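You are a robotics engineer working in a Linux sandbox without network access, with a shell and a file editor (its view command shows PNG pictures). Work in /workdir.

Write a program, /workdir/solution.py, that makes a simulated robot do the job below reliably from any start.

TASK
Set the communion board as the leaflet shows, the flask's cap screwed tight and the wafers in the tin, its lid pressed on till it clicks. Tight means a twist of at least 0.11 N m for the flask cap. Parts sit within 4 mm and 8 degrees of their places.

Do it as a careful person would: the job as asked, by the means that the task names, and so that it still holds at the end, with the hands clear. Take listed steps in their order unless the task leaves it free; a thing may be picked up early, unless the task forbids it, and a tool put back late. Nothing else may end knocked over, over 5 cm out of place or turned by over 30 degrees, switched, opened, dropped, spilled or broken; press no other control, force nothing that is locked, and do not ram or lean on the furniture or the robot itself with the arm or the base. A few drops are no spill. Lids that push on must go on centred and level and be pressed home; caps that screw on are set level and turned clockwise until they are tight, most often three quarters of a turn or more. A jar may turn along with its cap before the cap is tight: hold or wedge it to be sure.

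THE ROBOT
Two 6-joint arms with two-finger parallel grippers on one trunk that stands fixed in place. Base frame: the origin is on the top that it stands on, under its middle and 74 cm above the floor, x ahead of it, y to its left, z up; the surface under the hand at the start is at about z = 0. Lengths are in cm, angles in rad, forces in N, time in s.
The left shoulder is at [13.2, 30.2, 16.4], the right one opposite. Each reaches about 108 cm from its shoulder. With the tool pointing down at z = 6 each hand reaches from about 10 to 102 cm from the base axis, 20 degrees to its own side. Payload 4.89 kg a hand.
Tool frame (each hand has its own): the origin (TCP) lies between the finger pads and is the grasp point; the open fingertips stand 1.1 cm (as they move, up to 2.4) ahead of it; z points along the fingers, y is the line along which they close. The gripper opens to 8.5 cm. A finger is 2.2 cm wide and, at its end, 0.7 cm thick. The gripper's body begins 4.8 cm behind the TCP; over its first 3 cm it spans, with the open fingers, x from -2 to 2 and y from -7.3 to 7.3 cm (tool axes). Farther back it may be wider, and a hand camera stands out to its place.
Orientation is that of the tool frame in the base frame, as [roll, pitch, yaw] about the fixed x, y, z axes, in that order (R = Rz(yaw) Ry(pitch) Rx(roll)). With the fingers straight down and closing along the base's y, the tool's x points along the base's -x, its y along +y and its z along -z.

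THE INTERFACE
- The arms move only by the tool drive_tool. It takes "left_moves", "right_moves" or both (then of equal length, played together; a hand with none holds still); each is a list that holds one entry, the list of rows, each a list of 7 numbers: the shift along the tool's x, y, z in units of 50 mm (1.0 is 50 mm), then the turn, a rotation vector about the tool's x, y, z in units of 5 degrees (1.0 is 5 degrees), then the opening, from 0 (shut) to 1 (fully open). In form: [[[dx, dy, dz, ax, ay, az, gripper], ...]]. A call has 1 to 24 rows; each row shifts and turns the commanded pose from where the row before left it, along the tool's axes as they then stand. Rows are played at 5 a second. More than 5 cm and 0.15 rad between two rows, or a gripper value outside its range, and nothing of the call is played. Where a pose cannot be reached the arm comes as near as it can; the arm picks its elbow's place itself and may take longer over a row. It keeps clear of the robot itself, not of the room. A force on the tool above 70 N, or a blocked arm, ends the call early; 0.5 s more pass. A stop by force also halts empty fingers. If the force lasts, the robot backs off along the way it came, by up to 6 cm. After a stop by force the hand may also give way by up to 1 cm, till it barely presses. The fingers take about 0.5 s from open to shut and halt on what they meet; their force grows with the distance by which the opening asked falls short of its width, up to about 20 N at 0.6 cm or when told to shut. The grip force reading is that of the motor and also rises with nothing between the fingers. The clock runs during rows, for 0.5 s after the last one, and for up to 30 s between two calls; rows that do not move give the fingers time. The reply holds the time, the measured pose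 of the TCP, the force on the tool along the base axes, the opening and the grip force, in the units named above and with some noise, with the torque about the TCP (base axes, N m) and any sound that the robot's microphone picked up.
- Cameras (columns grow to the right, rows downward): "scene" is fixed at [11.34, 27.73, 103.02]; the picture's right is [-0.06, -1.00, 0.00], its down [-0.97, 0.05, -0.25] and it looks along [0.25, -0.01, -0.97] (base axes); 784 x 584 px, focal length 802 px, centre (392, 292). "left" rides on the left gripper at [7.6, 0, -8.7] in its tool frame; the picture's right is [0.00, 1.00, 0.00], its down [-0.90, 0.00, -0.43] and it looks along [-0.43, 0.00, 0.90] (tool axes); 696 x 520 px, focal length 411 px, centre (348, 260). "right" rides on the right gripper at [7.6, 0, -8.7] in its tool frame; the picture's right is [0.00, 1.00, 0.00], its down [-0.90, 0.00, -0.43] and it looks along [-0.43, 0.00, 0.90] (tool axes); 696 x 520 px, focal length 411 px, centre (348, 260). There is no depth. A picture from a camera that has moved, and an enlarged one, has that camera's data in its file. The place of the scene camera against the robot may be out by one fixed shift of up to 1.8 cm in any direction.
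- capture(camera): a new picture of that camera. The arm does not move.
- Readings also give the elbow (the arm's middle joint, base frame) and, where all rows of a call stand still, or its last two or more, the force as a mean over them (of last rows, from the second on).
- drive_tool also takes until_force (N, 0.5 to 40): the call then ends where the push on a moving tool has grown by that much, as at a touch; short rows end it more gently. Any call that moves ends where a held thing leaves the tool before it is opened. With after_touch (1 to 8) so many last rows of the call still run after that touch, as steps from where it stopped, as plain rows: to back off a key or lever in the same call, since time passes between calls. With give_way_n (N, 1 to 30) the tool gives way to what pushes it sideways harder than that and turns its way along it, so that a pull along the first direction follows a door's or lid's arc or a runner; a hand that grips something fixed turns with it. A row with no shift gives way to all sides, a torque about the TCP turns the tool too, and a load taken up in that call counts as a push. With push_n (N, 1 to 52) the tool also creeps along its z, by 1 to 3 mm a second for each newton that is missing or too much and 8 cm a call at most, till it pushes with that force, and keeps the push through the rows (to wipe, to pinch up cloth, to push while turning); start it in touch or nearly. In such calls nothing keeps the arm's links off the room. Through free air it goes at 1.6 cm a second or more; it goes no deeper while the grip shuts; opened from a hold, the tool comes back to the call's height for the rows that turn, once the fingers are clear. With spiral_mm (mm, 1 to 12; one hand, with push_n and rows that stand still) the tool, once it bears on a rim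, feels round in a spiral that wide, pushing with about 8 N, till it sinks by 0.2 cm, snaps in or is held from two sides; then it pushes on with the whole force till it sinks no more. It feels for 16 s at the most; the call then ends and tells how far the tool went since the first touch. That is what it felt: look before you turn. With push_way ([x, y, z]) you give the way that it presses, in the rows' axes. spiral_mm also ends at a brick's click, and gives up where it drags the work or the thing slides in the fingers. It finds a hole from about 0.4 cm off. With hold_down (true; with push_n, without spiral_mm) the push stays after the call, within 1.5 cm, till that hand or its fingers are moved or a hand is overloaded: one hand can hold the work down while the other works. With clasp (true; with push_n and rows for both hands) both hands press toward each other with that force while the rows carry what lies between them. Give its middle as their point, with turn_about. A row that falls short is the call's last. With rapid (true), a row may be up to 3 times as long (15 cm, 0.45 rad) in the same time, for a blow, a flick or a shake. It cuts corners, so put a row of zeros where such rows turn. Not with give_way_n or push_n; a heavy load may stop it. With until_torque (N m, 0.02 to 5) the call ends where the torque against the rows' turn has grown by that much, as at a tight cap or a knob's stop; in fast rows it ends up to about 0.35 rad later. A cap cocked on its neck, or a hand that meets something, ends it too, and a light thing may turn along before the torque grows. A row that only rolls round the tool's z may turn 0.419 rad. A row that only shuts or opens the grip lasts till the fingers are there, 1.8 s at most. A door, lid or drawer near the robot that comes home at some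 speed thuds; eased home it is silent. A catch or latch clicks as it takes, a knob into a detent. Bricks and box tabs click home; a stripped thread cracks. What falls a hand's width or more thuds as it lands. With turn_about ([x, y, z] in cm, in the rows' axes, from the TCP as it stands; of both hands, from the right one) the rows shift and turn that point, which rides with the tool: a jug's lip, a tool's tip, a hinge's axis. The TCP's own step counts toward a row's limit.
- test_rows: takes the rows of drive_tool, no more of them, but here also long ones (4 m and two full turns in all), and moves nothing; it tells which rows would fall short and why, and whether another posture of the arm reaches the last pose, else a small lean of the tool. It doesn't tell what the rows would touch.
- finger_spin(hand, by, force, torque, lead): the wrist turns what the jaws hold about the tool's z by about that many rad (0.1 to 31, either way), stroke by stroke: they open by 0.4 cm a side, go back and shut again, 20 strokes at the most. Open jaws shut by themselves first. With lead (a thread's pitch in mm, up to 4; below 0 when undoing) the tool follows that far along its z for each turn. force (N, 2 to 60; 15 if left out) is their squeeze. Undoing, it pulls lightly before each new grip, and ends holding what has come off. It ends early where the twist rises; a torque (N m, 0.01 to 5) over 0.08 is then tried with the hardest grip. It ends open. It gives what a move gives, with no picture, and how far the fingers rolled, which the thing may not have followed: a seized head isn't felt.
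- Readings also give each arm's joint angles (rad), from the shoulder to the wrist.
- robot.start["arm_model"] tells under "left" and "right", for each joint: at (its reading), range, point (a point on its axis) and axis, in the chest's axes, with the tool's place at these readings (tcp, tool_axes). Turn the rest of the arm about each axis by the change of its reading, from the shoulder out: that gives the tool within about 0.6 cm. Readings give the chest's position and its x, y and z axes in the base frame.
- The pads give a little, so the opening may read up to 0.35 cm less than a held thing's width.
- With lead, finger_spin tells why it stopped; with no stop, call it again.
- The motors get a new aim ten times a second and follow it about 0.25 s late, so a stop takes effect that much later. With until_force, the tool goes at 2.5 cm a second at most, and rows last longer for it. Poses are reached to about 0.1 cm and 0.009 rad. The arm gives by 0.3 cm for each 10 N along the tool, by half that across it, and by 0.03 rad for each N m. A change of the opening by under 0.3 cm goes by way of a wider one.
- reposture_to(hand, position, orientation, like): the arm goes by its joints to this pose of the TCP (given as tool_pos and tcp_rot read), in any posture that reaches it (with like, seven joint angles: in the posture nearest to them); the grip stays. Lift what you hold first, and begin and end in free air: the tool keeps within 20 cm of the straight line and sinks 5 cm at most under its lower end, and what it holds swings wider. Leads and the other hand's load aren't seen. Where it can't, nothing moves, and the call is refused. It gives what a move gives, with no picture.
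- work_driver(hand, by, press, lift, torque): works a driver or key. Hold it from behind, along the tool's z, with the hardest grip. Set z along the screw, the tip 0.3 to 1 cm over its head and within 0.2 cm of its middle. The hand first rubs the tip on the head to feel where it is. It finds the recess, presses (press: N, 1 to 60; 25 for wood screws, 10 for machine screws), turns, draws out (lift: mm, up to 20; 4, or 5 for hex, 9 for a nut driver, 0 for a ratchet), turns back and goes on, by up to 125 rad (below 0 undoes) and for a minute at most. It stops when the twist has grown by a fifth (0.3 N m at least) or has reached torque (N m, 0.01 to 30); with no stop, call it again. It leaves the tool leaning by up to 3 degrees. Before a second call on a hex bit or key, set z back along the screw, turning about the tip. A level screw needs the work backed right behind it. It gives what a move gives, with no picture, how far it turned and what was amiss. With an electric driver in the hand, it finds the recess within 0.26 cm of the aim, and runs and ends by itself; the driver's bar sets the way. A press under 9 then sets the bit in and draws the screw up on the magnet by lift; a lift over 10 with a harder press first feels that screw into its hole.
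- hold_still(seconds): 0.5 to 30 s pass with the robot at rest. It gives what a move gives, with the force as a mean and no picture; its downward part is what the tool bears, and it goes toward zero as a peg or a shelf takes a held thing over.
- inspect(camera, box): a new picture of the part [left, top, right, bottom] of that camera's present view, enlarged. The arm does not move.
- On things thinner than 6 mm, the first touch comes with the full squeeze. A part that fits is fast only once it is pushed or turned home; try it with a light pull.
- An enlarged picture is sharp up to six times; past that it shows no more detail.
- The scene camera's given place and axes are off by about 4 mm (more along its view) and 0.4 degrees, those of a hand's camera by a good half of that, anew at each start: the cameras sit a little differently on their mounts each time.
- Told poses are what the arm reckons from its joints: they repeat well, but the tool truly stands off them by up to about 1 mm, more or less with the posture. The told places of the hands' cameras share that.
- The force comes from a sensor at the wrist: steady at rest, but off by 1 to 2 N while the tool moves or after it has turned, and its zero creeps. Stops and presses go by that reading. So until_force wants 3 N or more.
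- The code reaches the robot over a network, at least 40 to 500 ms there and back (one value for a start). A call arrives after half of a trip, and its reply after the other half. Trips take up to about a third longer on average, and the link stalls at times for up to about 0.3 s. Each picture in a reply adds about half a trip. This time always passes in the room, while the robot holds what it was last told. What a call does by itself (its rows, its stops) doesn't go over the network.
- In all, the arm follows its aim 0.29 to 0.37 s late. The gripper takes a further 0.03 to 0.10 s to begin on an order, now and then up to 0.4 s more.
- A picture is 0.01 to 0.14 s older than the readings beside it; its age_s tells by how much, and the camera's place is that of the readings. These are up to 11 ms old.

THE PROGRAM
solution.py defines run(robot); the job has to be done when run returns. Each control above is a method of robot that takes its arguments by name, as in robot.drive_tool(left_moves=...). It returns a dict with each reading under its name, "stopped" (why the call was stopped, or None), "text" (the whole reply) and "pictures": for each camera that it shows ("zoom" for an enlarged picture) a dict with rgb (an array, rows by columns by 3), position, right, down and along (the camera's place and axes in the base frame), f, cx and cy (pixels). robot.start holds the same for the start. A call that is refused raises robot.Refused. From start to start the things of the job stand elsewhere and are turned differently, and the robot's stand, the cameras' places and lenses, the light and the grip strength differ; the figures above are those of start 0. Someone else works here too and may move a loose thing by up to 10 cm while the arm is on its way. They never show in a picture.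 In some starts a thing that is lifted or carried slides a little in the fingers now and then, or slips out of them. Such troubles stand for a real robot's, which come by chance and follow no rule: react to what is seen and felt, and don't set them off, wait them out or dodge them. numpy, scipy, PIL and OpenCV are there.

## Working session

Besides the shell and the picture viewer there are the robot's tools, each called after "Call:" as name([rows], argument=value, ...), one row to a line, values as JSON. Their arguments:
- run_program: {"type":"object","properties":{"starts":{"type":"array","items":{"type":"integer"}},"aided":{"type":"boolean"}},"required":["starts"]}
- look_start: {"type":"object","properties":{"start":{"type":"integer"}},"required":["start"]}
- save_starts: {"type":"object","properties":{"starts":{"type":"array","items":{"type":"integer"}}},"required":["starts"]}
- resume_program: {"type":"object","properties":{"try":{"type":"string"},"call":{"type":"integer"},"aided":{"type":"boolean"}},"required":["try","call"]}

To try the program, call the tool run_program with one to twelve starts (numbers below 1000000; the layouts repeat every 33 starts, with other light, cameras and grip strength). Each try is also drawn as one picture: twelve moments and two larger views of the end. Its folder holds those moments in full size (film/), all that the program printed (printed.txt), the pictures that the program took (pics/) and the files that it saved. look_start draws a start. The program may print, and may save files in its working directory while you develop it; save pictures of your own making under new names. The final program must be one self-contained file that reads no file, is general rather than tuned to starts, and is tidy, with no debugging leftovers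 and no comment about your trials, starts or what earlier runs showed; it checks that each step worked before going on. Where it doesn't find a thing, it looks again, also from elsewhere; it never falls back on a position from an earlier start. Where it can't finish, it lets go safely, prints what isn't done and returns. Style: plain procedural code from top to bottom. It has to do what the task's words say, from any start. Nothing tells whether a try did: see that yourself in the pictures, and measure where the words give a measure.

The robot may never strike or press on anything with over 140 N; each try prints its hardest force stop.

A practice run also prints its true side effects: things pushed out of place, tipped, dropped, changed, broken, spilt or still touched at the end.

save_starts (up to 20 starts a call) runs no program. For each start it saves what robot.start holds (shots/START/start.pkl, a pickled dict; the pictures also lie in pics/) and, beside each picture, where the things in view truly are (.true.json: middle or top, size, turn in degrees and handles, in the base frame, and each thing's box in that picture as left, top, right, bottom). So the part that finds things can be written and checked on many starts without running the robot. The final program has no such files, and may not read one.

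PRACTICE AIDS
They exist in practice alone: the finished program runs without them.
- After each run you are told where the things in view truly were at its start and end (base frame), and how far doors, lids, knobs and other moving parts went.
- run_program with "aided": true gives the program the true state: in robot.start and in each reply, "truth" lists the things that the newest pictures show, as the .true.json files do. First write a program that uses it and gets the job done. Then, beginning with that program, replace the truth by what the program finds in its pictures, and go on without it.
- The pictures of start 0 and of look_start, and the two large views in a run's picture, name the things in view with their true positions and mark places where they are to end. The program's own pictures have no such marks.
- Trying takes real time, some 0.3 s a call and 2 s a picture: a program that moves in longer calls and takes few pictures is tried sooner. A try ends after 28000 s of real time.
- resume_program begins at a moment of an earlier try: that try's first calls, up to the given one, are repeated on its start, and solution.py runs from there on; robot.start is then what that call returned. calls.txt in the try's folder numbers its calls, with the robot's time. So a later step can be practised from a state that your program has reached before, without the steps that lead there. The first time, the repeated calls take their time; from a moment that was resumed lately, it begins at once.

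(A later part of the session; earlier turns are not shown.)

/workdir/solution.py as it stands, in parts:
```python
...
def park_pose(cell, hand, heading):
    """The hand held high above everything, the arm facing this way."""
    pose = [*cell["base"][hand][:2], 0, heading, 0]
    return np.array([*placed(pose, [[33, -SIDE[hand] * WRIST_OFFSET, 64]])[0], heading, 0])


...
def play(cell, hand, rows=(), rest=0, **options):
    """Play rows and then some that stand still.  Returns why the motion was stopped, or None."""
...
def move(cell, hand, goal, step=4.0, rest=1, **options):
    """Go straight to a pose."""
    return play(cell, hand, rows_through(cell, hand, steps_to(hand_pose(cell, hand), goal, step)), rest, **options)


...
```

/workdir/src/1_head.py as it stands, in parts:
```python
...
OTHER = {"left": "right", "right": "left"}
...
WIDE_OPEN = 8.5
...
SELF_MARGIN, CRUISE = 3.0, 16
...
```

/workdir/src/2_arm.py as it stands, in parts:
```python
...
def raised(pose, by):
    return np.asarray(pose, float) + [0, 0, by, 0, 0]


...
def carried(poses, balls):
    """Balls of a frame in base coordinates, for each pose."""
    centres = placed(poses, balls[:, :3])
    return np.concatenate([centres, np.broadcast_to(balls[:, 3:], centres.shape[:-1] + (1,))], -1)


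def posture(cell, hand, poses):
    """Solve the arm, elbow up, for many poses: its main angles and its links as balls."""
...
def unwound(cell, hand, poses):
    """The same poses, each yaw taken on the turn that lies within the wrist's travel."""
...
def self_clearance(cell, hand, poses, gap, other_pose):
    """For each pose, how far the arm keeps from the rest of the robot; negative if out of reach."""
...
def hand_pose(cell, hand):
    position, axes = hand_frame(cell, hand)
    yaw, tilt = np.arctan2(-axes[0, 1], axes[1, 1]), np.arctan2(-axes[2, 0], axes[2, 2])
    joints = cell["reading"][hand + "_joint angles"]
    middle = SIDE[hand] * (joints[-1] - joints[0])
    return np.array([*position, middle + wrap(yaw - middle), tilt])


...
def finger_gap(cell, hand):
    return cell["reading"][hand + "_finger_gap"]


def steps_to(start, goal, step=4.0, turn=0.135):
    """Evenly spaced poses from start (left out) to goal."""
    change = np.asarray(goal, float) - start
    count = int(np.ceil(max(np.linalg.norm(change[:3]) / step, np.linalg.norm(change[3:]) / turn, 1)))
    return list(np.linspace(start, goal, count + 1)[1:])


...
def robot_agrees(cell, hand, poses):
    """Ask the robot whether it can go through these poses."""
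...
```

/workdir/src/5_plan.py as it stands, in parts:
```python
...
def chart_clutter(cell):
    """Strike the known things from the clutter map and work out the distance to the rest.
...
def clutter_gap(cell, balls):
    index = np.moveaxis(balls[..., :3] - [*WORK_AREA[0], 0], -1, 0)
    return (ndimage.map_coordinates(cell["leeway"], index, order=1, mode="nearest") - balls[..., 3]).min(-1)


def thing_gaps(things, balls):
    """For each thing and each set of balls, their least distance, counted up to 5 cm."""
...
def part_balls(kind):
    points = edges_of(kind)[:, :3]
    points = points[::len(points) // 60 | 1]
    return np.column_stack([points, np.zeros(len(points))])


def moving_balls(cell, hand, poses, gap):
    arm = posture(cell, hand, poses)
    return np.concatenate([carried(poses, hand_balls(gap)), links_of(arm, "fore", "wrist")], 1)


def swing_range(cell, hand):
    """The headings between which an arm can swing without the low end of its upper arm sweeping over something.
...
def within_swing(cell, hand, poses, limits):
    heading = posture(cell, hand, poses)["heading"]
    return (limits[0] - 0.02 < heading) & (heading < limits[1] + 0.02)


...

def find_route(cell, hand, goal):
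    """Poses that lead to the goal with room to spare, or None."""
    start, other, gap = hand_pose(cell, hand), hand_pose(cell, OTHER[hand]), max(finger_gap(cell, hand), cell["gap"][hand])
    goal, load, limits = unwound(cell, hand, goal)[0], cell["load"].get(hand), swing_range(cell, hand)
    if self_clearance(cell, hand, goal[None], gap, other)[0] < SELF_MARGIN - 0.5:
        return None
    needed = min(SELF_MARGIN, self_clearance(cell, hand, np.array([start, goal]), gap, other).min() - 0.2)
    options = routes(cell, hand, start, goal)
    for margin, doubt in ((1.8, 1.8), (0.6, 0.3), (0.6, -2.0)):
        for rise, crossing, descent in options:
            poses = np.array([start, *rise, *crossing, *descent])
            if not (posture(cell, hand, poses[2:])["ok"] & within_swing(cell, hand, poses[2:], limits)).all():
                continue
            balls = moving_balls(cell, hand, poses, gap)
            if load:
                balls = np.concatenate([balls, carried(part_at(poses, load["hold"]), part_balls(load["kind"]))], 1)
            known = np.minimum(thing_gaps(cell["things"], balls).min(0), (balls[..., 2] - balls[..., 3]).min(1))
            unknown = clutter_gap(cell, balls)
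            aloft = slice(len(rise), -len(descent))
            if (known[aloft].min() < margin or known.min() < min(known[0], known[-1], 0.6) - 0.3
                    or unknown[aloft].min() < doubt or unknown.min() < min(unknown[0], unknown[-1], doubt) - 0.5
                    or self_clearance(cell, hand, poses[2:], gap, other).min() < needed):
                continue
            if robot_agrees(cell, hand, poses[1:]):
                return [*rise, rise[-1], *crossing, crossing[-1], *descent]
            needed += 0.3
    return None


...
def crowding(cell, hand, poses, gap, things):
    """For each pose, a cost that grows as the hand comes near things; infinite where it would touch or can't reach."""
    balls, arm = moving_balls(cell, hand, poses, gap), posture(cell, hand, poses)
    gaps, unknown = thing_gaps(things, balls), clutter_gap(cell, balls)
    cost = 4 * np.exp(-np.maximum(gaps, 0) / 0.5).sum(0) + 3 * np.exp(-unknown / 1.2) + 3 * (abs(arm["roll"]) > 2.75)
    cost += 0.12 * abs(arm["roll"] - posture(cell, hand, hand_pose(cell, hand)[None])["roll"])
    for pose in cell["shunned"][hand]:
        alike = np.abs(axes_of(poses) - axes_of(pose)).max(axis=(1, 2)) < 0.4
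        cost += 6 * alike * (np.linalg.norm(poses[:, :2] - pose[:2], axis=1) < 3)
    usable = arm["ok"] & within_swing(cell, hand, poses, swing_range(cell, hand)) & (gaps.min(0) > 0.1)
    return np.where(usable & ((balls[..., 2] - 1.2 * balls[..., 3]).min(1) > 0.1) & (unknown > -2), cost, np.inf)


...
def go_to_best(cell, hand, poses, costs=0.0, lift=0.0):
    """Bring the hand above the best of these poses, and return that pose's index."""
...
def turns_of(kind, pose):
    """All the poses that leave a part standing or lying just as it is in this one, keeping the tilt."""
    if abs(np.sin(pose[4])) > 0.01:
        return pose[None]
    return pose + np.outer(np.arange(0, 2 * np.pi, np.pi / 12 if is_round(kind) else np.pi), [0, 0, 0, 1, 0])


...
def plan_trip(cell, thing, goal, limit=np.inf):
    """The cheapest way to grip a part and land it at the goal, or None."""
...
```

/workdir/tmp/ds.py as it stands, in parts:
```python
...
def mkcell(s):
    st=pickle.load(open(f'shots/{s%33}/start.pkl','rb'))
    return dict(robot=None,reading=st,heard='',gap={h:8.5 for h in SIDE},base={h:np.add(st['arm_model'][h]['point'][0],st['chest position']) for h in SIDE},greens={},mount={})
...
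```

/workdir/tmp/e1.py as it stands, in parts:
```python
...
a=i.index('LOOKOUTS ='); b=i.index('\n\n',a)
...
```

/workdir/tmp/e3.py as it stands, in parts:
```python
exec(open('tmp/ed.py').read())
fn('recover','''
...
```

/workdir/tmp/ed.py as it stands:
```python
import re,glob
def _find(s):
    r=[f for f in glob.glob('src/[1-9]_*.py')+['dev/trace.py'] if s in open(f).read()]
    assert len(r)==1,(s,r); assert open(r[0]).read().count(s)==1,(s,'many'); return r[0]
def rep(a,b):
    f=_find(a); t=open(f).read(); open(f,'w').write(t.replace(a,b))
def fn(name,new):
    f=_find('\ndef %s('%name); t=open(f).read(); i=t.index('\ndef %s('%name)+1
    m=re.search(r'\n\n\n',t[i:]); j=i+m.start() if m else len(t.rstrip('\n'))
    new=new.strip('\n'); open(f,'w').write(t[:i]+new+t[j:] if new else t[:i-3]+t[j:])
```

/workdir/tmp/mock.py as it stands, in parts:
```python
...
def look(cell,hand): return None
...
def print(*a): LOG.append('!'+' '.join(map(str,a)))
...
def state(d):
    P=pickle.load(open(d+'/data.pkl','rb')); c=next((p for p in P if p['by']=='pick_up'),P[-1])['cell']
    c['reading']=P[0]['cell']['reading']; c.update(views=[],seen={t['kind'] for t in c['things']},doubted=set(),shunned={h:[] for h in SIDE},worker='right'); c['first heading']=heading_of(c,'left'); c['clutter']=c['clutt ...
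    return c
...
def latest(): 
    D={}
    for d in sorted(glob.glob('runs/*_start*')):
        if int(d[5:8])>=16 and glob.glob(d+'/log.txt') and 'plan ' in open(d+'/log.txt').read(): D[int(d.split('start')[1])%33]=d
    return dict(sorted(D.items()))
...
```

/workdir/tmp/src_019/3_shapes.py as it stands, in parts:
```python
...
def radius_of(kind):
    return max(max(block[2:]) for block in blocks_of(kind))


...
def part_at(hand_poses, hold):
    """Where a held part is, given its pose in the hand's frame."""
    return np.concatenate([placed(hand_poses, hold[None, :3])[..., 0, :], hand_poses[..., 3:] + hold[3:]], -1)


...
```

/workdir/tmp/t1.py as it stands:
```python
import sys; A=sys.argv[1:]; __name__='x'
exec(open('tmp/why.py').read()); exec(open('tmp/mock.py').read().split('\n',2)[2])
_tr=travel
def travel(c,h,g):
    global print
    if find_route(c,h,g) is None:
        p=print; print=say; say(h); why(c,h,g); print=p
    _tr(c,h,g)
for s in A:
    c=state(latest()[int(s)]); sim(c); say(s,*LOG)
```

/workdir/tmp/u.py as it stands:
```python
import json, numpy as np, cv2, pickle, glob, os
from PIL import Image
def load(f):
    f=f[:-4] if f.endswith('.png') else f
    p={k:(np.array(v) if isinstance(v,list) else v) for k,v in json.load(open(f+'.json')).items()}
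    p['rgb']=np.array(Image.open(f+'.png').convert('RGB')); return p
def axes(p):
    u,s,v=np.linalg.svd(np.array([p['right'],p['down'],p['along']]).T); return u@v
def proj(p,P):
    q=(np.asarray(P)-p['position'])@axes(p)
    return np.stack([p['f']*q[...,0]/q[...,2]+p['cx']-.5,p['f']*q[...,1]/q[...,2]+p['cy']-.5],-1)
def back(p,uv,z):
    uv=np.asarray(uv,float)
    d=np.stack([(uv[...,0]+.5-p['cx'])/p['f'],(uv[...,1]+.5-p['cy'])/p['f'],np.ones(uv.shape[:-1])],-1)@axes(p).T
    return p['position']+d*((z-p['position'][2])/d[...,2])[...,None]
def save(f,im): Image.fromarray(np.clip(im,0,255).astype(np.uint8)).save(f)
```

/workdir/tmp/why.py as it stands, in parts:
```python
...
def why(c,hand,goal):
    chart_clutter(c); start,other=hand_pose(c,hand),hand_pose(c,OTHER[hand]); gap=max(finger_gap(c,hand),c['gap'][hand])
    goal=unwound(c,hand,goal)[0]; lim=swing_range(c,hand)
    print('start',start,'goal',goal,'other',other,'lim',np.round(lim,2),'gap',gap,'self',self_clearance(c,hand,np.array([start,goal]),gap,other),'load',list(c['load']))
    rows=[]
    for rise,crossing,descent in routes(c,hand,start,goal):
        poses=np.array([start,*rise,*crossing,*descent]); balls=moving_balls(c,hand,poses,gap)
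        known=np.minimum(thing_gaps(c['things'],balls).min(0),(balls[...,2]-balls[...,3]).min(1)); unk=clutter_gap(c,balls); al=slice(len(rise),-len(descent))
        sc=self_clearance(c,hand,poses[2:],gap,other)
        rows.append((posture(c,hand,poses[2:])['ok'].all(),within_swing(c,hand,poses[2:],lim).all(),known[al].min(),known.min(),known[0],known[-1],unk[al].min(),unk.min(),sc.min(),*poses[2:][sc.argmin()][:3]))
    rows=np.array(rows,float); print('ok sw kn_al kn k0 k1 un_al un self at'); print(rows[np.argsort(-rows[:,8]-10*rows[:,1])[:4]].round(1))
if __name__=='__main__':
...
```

```bash
cd /workdir && sed -i 's/np.argsort(-rows\[:,8\]-10\*rows\[:,1\])\[:4\]/np.argsort(-np.minimum(rows[:,8]-3,np.minimum(rows[:,2]-.6,rows[:,6]))-10*rows[:,1])[:3]/' tmp/why.py && python3 tmp/t1.py 5 10 | cut -c1-170; cat > tmp/t3.py <<'E'
exec(open('tmp/ds.py').read())
c=mkcell(5)
for z in (8,12,16,20,24,28): 
    p=np.array([[34.8,42.8,z,-1.585,0]]); a=posture(c,'right',p); print(z,a['ok'],a['roll'])
E
python3 tmp/t3.py
```

```text
right
start [31.899  5.854  8.575 -1.276 -0.262] goal [34.807 42.845  7.826 -1.585  0.   ] other [-22.402  63.479  64.      2.88    0.   ] lim [-3.  3.] gap 6.010000000000001 s
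ok sw kn_al kn k0 k1 un_al un self at
[[ 1.   1.   0.5  0.5  2.9  3.   6.2  5.9  7.4 34.8 42.8 10.1]
 [ 1.   1.   0.3  0.3  2.9  3.   4.9  4.9  7.4 34.8 42.8 10.1]
 [ 1.   1.   0.2  0.2  2.9  3.   4.5  4.5  7.5 34.8 42.8  8.6]]
right
start [42.497 52.234  4.637 -1.556  0.524] goal [31.907 12.994  7.419  1.08   0.524] other [-22.402  63.479  64.      2.88    0.   ] lim [-3.  3.] gap 5.8 self [ 7.904 10
ok sw kn_al kn k0 k1 un_al un self at
[[ 1.   1.  -0.7 -0.7  2.5  2.5  5.9  4.5  8.6 42.5 52.2 10.4]
 [ 1.   1.  -0.9 -0.9  2.5  2.5  5.9  4.5  8.6 42.5 52.2 10.4]
 [ 1.   1.  -0.9 -0.9  2.5  2.5  5.9  4.5  8.6 42.5 52.2 10.4]]
5 fla:r1 cap:r1 roll5.5 tin:r4 waf:r3 !Setback: the right hand has no clear way to [35. 43.  8.]. waf:r3 lid:r4 pla:r4 !Setback: the right hand has no clear way to [32. 1
right
start [42.506 46.024  5.567  1.557 -0.262] goal [21.224  8.424  7.967 -1.318 -0.262] other [-22.402  63.499  64.      2.88   -0.   ] lim [-3.  3.] gap 3.17 self [9.637 9.
ok sw kn_al kn k0 k1 un_al un self at
[[ 1.   1.   1.   1.   3.1  2.7  6.2  4.4  9.  34.7 37.1 13. ]
 [ 1.   1.   0.9  0.9  3.1  2.7  6.2  4.4  9.1 26.6 19.7 13. ]
 [ 1.   1.   0.5  0.5  3.1  2.7  6.2  4.4  9.1 27.4 19.4 13. ]]
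10 fla:r3@0.8 cap:r1@0.8 roll3.9 tin:r4@0.8 waf:r7@0.2 lid:r5@0.8 pla:r2@0.8 cro:r6@0.2 cup:r2 cup:r2 cup:r4 !Setback: the right hand has no clear way to [21.  8.  8.]. c
8 [ True] [-2.678]
12 [False] [-2.678]
16 [False] [-2.678]
20 [False] [-2.678]
24 [False] [-2.678]
28 [False] [-2.678]
```

```bash
cd /workdir && cat > tmp/e4.py <<'E'
exec(open('tmp/ed.py').read())
fn('routes','''
def crossing(base, start, end, bulge, hump):
    """Poses from start to end: straight if the bulge is None, else round the arm's base and bulging to one side."""
    fine, swell = np.linspace(start, end, 200), np.sin(np.linspace(0, np.pi, 200))
    fine[:, 2] += hump * swell
    if bulge is not None:
        one, two = complex(*(start[:2] - base[:2])), complex(*(end[:2] - base[:2]))
        arc = np.linspace(abs(one), abs(two), 200) * np.exp(1j * np.linspace(np.angle(one), np.angle(two), 200))
        arc += 1j * bulge * swell * np.exp(1j * np.angle(two - one))
        fine[:, :2] = base[:2] + np.column_stack([arc.real, arc.imag])
    change = np.diff(fine, axis=0)
    rows = np.maximum(np.linalg.norm(change[:, :3], axis=1) / 3.5, np.linalg.norm(change[:, 3:], axis=1) / 0.11)
    marks = np.linspace(0, rows.sum(), int(rows.sum()) + 2)[1:-1]
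    return [*fine[1:][np.searchsorted(rows.cumsum(), marks)], end]


def routes(cell, hand, start, goal):
    """Ways from start to goal as (length, rise, crossing, descent), the shorter first.  An empty hand goes high."""
    levels = [{z, z + 2.5, z + 5, *[level for level in (12, CRUISE, 24, 34, 48) if level > min(z, 30)]}
              for z in (start[2], goal[2])]
    span, shapes = np.linalg.norm(goal[:2] - start[:2]), []
    for first, last, bulge, hump in product(*levels, (None, 0, -8, 8, -17, 17), (0, 6)):
        length = abs(first - start[2]) + np.hypot(span, last - first) + abs(last - goal[2]) + hump + abs(bulge or 0)
        length += 3 * (hand not in cell["load"]) * (max(CRUISE - first, 0) + max(CRUISE - last, 0))
        shapes.append((length, raised(start, first - start[2]), raised(goal, last - goal[2]), bulge, hump))
    for length, first, last, bulge, hump in sorted(shapes, key=lambda shape: shape[0]):
        yield (length, steps_to(start, first, 3), crossing(cell["base"][hand], first, last, bulge, hump),
               steps_to(last, goal, 3))


def route_risk(cell, hand, poses, aloft, gap):
    """What it costs, as a length, to pass things and clutter as closely as these poses do; infinite if too close."""
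    balls, load = moving_balls(cell, hand, poses, gap), cell["load"].get(hand)
    if load:
        balls = np.concatenate([balls, carried(part_at(poses, load["hold"]), part_balls(load["kind"]))], 1)
    known = np.minimum(thing_gaps(cell["things"], balls).min(0), (balls[..., 2] - balls[..., 3]).min(1))
    unknown = clutter_gap(cell, balls)
    for risk, margin, doubt in ((0, 2.0, 2.0), (25, 1.3, 1.0), (60, 0.6, 0.3), (150, 0.6, -2.0)):
        if (known[aloft].min() > margin and known.min() > min(known[0], known[-1], 0.6) - 0.3
                and unknown[aloft].min() > doubt and unknown.min() > min(unknown[0], unknown[-1], doubt) - 0.5):
            return risk
    return np.inf
''')
fn('find_route','''
def find_route(cell, hand, goal):
    """Poses that lead to the goal with room to spare, or None."""
    start, goal, other = hand_pose(cell, hand), unwound(cell, hand, goal)[0], hand_pose(cell, OTHER[hand])
    gap, limits = max(finger_gap(cell, hand), cell["gap"][hand]), swing_range(cell, hand)
    room = self_clearance(cell, hand, np.array([start, goal]), gap, other)
    needed, best, least = min(SELF_MARGIN, room.min() - 0.2), None, np.inf
    for length, rise, over, descent in routes(cell, hand, start, goal):
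        if length >= least or room[1] < max(SELF_MARGIN - 0.5, needed):
            break
        poses = np.array([start, *rise, *over, *descent])
        if not within_reach(cell, hand, poses[2:], limits).all():
            continue
        cost = length + route_risk(cell, hand, poses, slice(len(rise), -len(descent)), gap)
        if cost < least and self_clearance(cell, hand, poses[2:], gap, other).min() > needed:
            if robot_agrees(cell, hand, poses[1:]):
                best, least = [*rise, rise[-1], *over, over[-1], *descent], cost
            else:
                needed += 0.4
    return best
''')
fn('within_swing','''
def within_reach(cell, hand, poses, limits):
    arm = posture(cell, hand, poses)
    return arm["ok"] & (limits[0] - 0.02 < arm["heading"]) & (arm["heading"] < limits[1] + 0.02)
''')
rep('arm["ok"] & within_swing(cell, hand, poses, swing_range','within_reach(cell, hand, poses, swing_range')
E
python3 tmp/e4.py && sed -i 's/for rise,crossing,descent in routes/for _,rise,over,descent in routes/; s/\*crossing,/*over,/; s/within_swing/within_reach/' tmp/why.py && sed -i "s/and 'plan ' in open/and 'hold G' in open/" tmp/mock.py && python3 tmp/mock.py
```

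```text
3 [] 11s fla:r6 cap:l4 cap:l1 roll5.5 tin:l3 waf:l3 lid:l4A lid:r4 pla:l5 cro:l1 cup:l1 cup:l1 cup:l1 cup:r3
5 [] 8s fla:r1 cap:r1 roll5.5 tin:r4 waf:r3 lid:r4 pla:r4 cro:r0 cup:r1 cup:r1 cup:r2 cup:r3
6 [] 6s fla:r1 cap:r1 roll5.5 tin:r2 waf:r4 lid:r2 pla:r5 cro:r1 cup:r1 cup:r1 cup:r2 cup:r3
7 [] 14s fla:r4 cap:r1 roll5.5 tin:r6 waf:r2 lid:r4A lid:r2 pla:l7 pla:l4 cro:l1 cup:r3 cup:r2 cup:r2 cup:r2
8 ['wafers', 'lid'] 20s fla:r1 cap:r1 roll5.5 tin:r3 waf:r9A@0.6 !Setback: the right hand has no clear way to [18. 54.  8.]. waf:l10A !Setback: the left hand cannot get to [22. 20. 16.]. waf:l10A !Setback: the left hand cannot get to [22. 20. 16.]. waf:l10A !Setback: the left hand cannot get to [22. 20. 16.]. pla:r6 cro:r0 cup:r2 cup:r2 cup:r2 cup:r4
9 [] 12s fla:r2 cap:l8 cap:l5 roll5.5 tin:l4 waf:l2 lid:r4 pla:r2 cro:r1 cup:r2 cup:r1 cup:r2 cup:r3
10 [] 16s fla:r3@0.8 cap:r1@0.8 roll3.9 tin:r4@0.8 waf:r7@0.2 lid:r5@0.8 pla:r2@0.8 cro:r6@0.2 cup:r2 cup:r2 cup:r4 cup:r5
```

```bash
cd /workdir && grep "plan\|calib" runs/019_start8/log.txt | cut -c1-170 | sed -n 4,9p; cat > tmp/reach.py <<'E'
# best pick cost over the table for a lone part
__name__='x'; exec(open('tmp/mock.py').read())
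c=state(latest()[6]); c['things']=[c['board']]; c['board']['pose']=np.array([32,-2,0,0,0.]); c['mount']['left']=np.zeros(6); chart_clutter(c)
kind=sys.argv[1]; xs=range(4,60,3)
say('   ',*['%3d'%x for x in xs])
for y in range(63,17,-3):
    row=[]
    for x in xs:
        if np.hypot(x-6,y-42)<7.6+radius_of(kind) or (x>30 and y<42): row.append('   '); continue
        t=dict(kind=kind,pose=np.array([x,y,0,0,0.])); c['things']=[c['board'],t]
        g=dict(step=None,poses=turns_of(kind,np.array([36,24,0,0,0.])),costs=0.,lift=1.2,ledge=0.,tilts=(-.8,1.6))
        p=plan_trip(c,t,g); row.append('%s%2.0f'%(p['hand'][0],p['cost']) if p else ' XX')
    say('%3d'%y,*row)
E
python3 tmp/reach.py cap
```

```text
[130 237] plan 0.5s tin[18.71 34.36  0.   -0.01  0.  ] right cost 3.1 pick [18.71 34.36  3.33  2.35  0.  ] park 2.60 
[152 272] plan 1.2s wafers[17.21 54.09 -0.   -0.    0.  ] left cost 8.5 pick [17.59 54.31  4.75  3.66 -0.26] park 0.80 
[167 301] calib left [-0.06  0.16 -0.12] [0.09 0.06 0.  ] [21.51 19.89  0.03  0.01 -0.  ]
[167 301] plan 1.7s wafers[17.21 54.09 -0.   -0.    0.  ] left cost 6.5 pick [17.59 54.31  4.75  3.66 -0.26] park 0.80 
[194 354] plan 0.1s lid[31.51 43.83 -0.   -0.02 -0.  ] right cost 3.2 pick [31.51 43.83  2.34  1.02  0.  ] park -0.44 
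[225 400] plan 0.3s plate[40.63 56.99  0.    0.01 -0.  ] left cost 4.0 pick [40.63 56.99  3.72  1.32  0.  ] park 0.80 
      4   7  10  13  16  19  22  25  28  31  34  37  40  43  46  49  52  55  58
 63 l 8 l 8 l11 l 8  XX  XX  XX  XX l 8 l 5 l 4 l 4 l 5 l 6 l 6 l 5 l 5 l 5 l 5
 60 l 5 l 6 l 7 l 5 l10 r14 r10 r 6 l 5 l 4 l 3 l 3 l 3 l 4 l 4 l 5 l 3 l 4 l 6
 57 l 6 l 5 l 6 l 7 l 7 r 7 r 5 r 4 l 3 l 3 l 2 l 2 l 2 l 3 l 3 l 3 l 3 l 4 l18
 54 l11 l 8 l 7 l 8 l 6 l 5 r 4 r 3 r 3 l 2 l 2 l 2 l 2 l 3 l 3 l 3 l 3 l14  XX
 51  XX  XX  XX l18 l 6 r 4 r 4 r 3 r 2 r 2 l 2 l 2 l 2 l 2 l 3 l 3 l 6  XX  XX
 48              XX l 7 r 5 r 3 r 2 r 2 r 2 r 2 r 2 r 2 l 2 l 2 l 3 l10  XX  XX
 45                  XX r 3 r 2 r 2 r 1 r 1 r 2 r 2 r 2 r 2 r 2 l 3 l10  XX  XX
 42                  XX r 3 r 2 r 1 r 1 r 1 r 1 r 1 r 2 r 2 r 2 r 2 r 8  XX  XX
 39                  XX r 3 r 1 r 1 r 1                                        
 36              XX r 4 r 2 r 1 r 1 r 1                                        
 33  XX  XX  XX r 7 r 3 r 1 r 1 r 1 r 1                                        
 30 r 4 r 4 r 3 r 2 r 1 r 1 r 1 r 1 r 1                                        
 27 r 1 r 1 r 1 r 1 r 1 r 1 r 1 r 1 r 1                                        
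 24 r 1 r 1 r 1 r 1 r 1 r 1 r 1 r 1 r 1                                        
 21 r 1 r 1 r 1 r 1 r 1 r 1 r 1 r 1 r 1                                        
 18 r 2 r 1 r 1 r 1 r 1 r 1 r 1 r 1 r 1                                        
```

```bash
cd /workdir && cat > tmp/e5.py <<'E'
exec(open('tmp/ed.py').read())
fn('look_with','''
def look_with(cell, hand, place, height, roll):
    level = np.arange(-12, 13, 4)
    shifts = np.array(list(product(level, level, (0, 3, 8), (0, -0.5, 0.5), [0])))
    poses = shifts + [place[0], place[1], height, 0, 0]
    poses[:, 3] += posture(cell, hand, poses)["heading"] + roll
    cell["gap"][hand] = 0 if hand in cell["load"] else WIDE_OPEN
    go_to_best(cell, hand, poses, np.linalg.norm(shifts * [0.3, 0.3, 0.3, 3, 0], axis=1))
    return look(cell, hand)
''')
E
python3 tmp/e5.py; python3 tmp/t1.py 8 | cut -c1-250
```

```text
right
start [30.268 23.19   8.376  0.543 -0.   ] goal [17.836 53.726  7.923 -0.528  0.785] other [40.892 49.138 64.     0.588 -0.   ] lim [-3.  3.] gap 6.010000000000001 self [4.492 5.225] load []
ok sw kn_al kn k0 k1 un_al un self at
[[ 1.   1.   3.   2.8  2.8  3.   3.8  3.8  2.6 28.6 30.3 20.3]
 [ 1.   1.   3.   2.8  2.8  3.   3.8  3.8  2.3 27.8 32.8 13.5]
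 [ 1.   1.   3.   2.8  2.8  3.   3.8  3.8  1.9 27.8 32.8 11.7]]
8 fla:r1 cap:r1 roll5.5 tin:r3 waf:r9A@0.6 !Setback: the right hand has no clear way to [18. 54.  8.]. waf:l10A !Setback: the left hand cannot get to [10.  8. 16.]. waf:l10A !Setback: the left hand cannot get to [10.  8. 16.]. waf:l10A !Setback: the 
```

```bash
cd /workdir && cat > dev/exp.py <<'E'

def run(robot):
    st=robot.start
    cell={"robot":robot,"reading":st,"heard":"","gap":{'left':8.5,'right':8.5},"base":{'left':np.array([6,42,16.4]),'right':np.array([6,-42,16.4])}}
    play(cell,'right',rest=1)
    p=hand_pose(cell,'right'); move(cell,'right',raised(p,8)); move(cell,'right',np.array([30,16,24,1.57,-0.6]))
    def tr():
        return [(x['centre'],x['tilt'],x['yaw']) for x in robot.capture(camera='right')['truth'] if x['name']=='brass cross']
    t0=tr(); print(t0); n=0
    for h in np.arange(1.28,1.7,.02):
        move(cell,'left',park_pose(cell,'left',h)); t=tr()
        if t!=t0: print(cell['reading']['left_joint angles'][:2],t); n+=1
        if n>4: break
E
cat src/[1-9]_*.py dev/exp.py > solution.py
```

```text
(no output)
```

Call:
resume_program(try="019_start4", call=31, aided=true)

```text
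start 4: the program ran to its end; ended at 67 s after 18 calls; force stops 0; side effects: cm cross is still touched; picture: runs/023_start4/film.png
truly, at the start (base frame, cm): communion board middle [31.0, 16.0, 1.2], turned -88.0 degrees; communion cup middle [54.4, 53.2, 1.9], turned 58.0 degrees; communion cup middle [28.6, 33.5, 1.9], turned 74.0 degrees; communion cup middle [46.9, 9.6, 1.9], turned -11.0 degrees; communion cup middle [44.1, 21.9, 1.9], turned -63.0 degrees; juice flask middle [42.9, 30.5, 3.9], turned -164.0 degrees; bread tin middle [4.7, 27.7, 1.5], turned 36.0 degrees; wafer pack middle [47.3, 15.0, 1.7], turned 97.0 degrees; footed plate middle [37.7, 43.4, 1.7], turned 145.0 degrees; flask cap middle [17.4, 26.5, 0.8], turned -75.0 degrees; tin lid middle [17.4, 14.8, 0.9], turned 78.0 degrees; ink cartridge middle [41.5, -7.2, 5.0], turned -90.0 degrees; notched side middle [24.1, 94.0, 7.6], turned -90.0 degrees; communion leaflet middle [62.0, 27.0, 13.3], turned -90.0 degrees; bible stand leaflet middle [45.4, 81.0, 13.3], turned -90.0 degrees; notched side middle [24.1, 88.0, 7.6], turned -90.0 degrees
truly, at the end (base frame, cm): communion board middle [31.0, 16.0, 1.2], turned -88.0 degrees; communion cup middle [54.4, 53.2, 1.9], turned 58.0 degrees; communion cup middle [28.6, 33.5, 1.9], turned 74.0 degrees; communion cup middle [44.1, 21.9, 1.9], turned -63.0 degrees; juice flask middle [42.9, 30.5, 3.9], turned -164.0 degrees; bread tin middle [4.7, 27.7, 1.5], turned 36.0 degrees; footed plate middle [37.7, 43.4, 1.7], turned 145.0 degrees; brass cross middle [24.3, 43.6, 5.3], turned -15.0 degrees; flask cap middle [17.4, 26.5, 0.8], turned -75.0 degrees; tin lid middle [17.4, 14.8, 0.9], turned 78.0 degrees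; ink cartridge middle [41.5, -7.2, 5.0], turned -90.0 degrees; filling stand middle [29.0, -9.0, 1.9], turned -90.0 degrees; cartridge block middle [41.5, -10.0, 1.4], turned -90.0 degrees; ink cartridge middle [41.5, -12.8, 5.0], turned -90.0 degrees; communion leaflet middle [62.0, 27.0, 13.3], turned -90.0 degrees; marker tip middle [39.0, -22.0, 2.8], turned 90.0 degrees
[([24.1, 43.1, 5.3], 0, -15.0)]
[-1.323, -0.072] [([24.1, 43.1, 5.3], 1, -15.0)]
[-1.337, -0.063] [([24.2, 43.2, 5.3], 2, -15.0)]
[-1.36, -0.07] [([24.2, 43.4, 5.3], 4, -15.0)]
[-1.381, -0.07] [([24.3, 43.5, 5.3], 5, -15.0)]
[-1.4, -0.072] [([24.3, 43.6, 5.3], 6, -15.0)]
```

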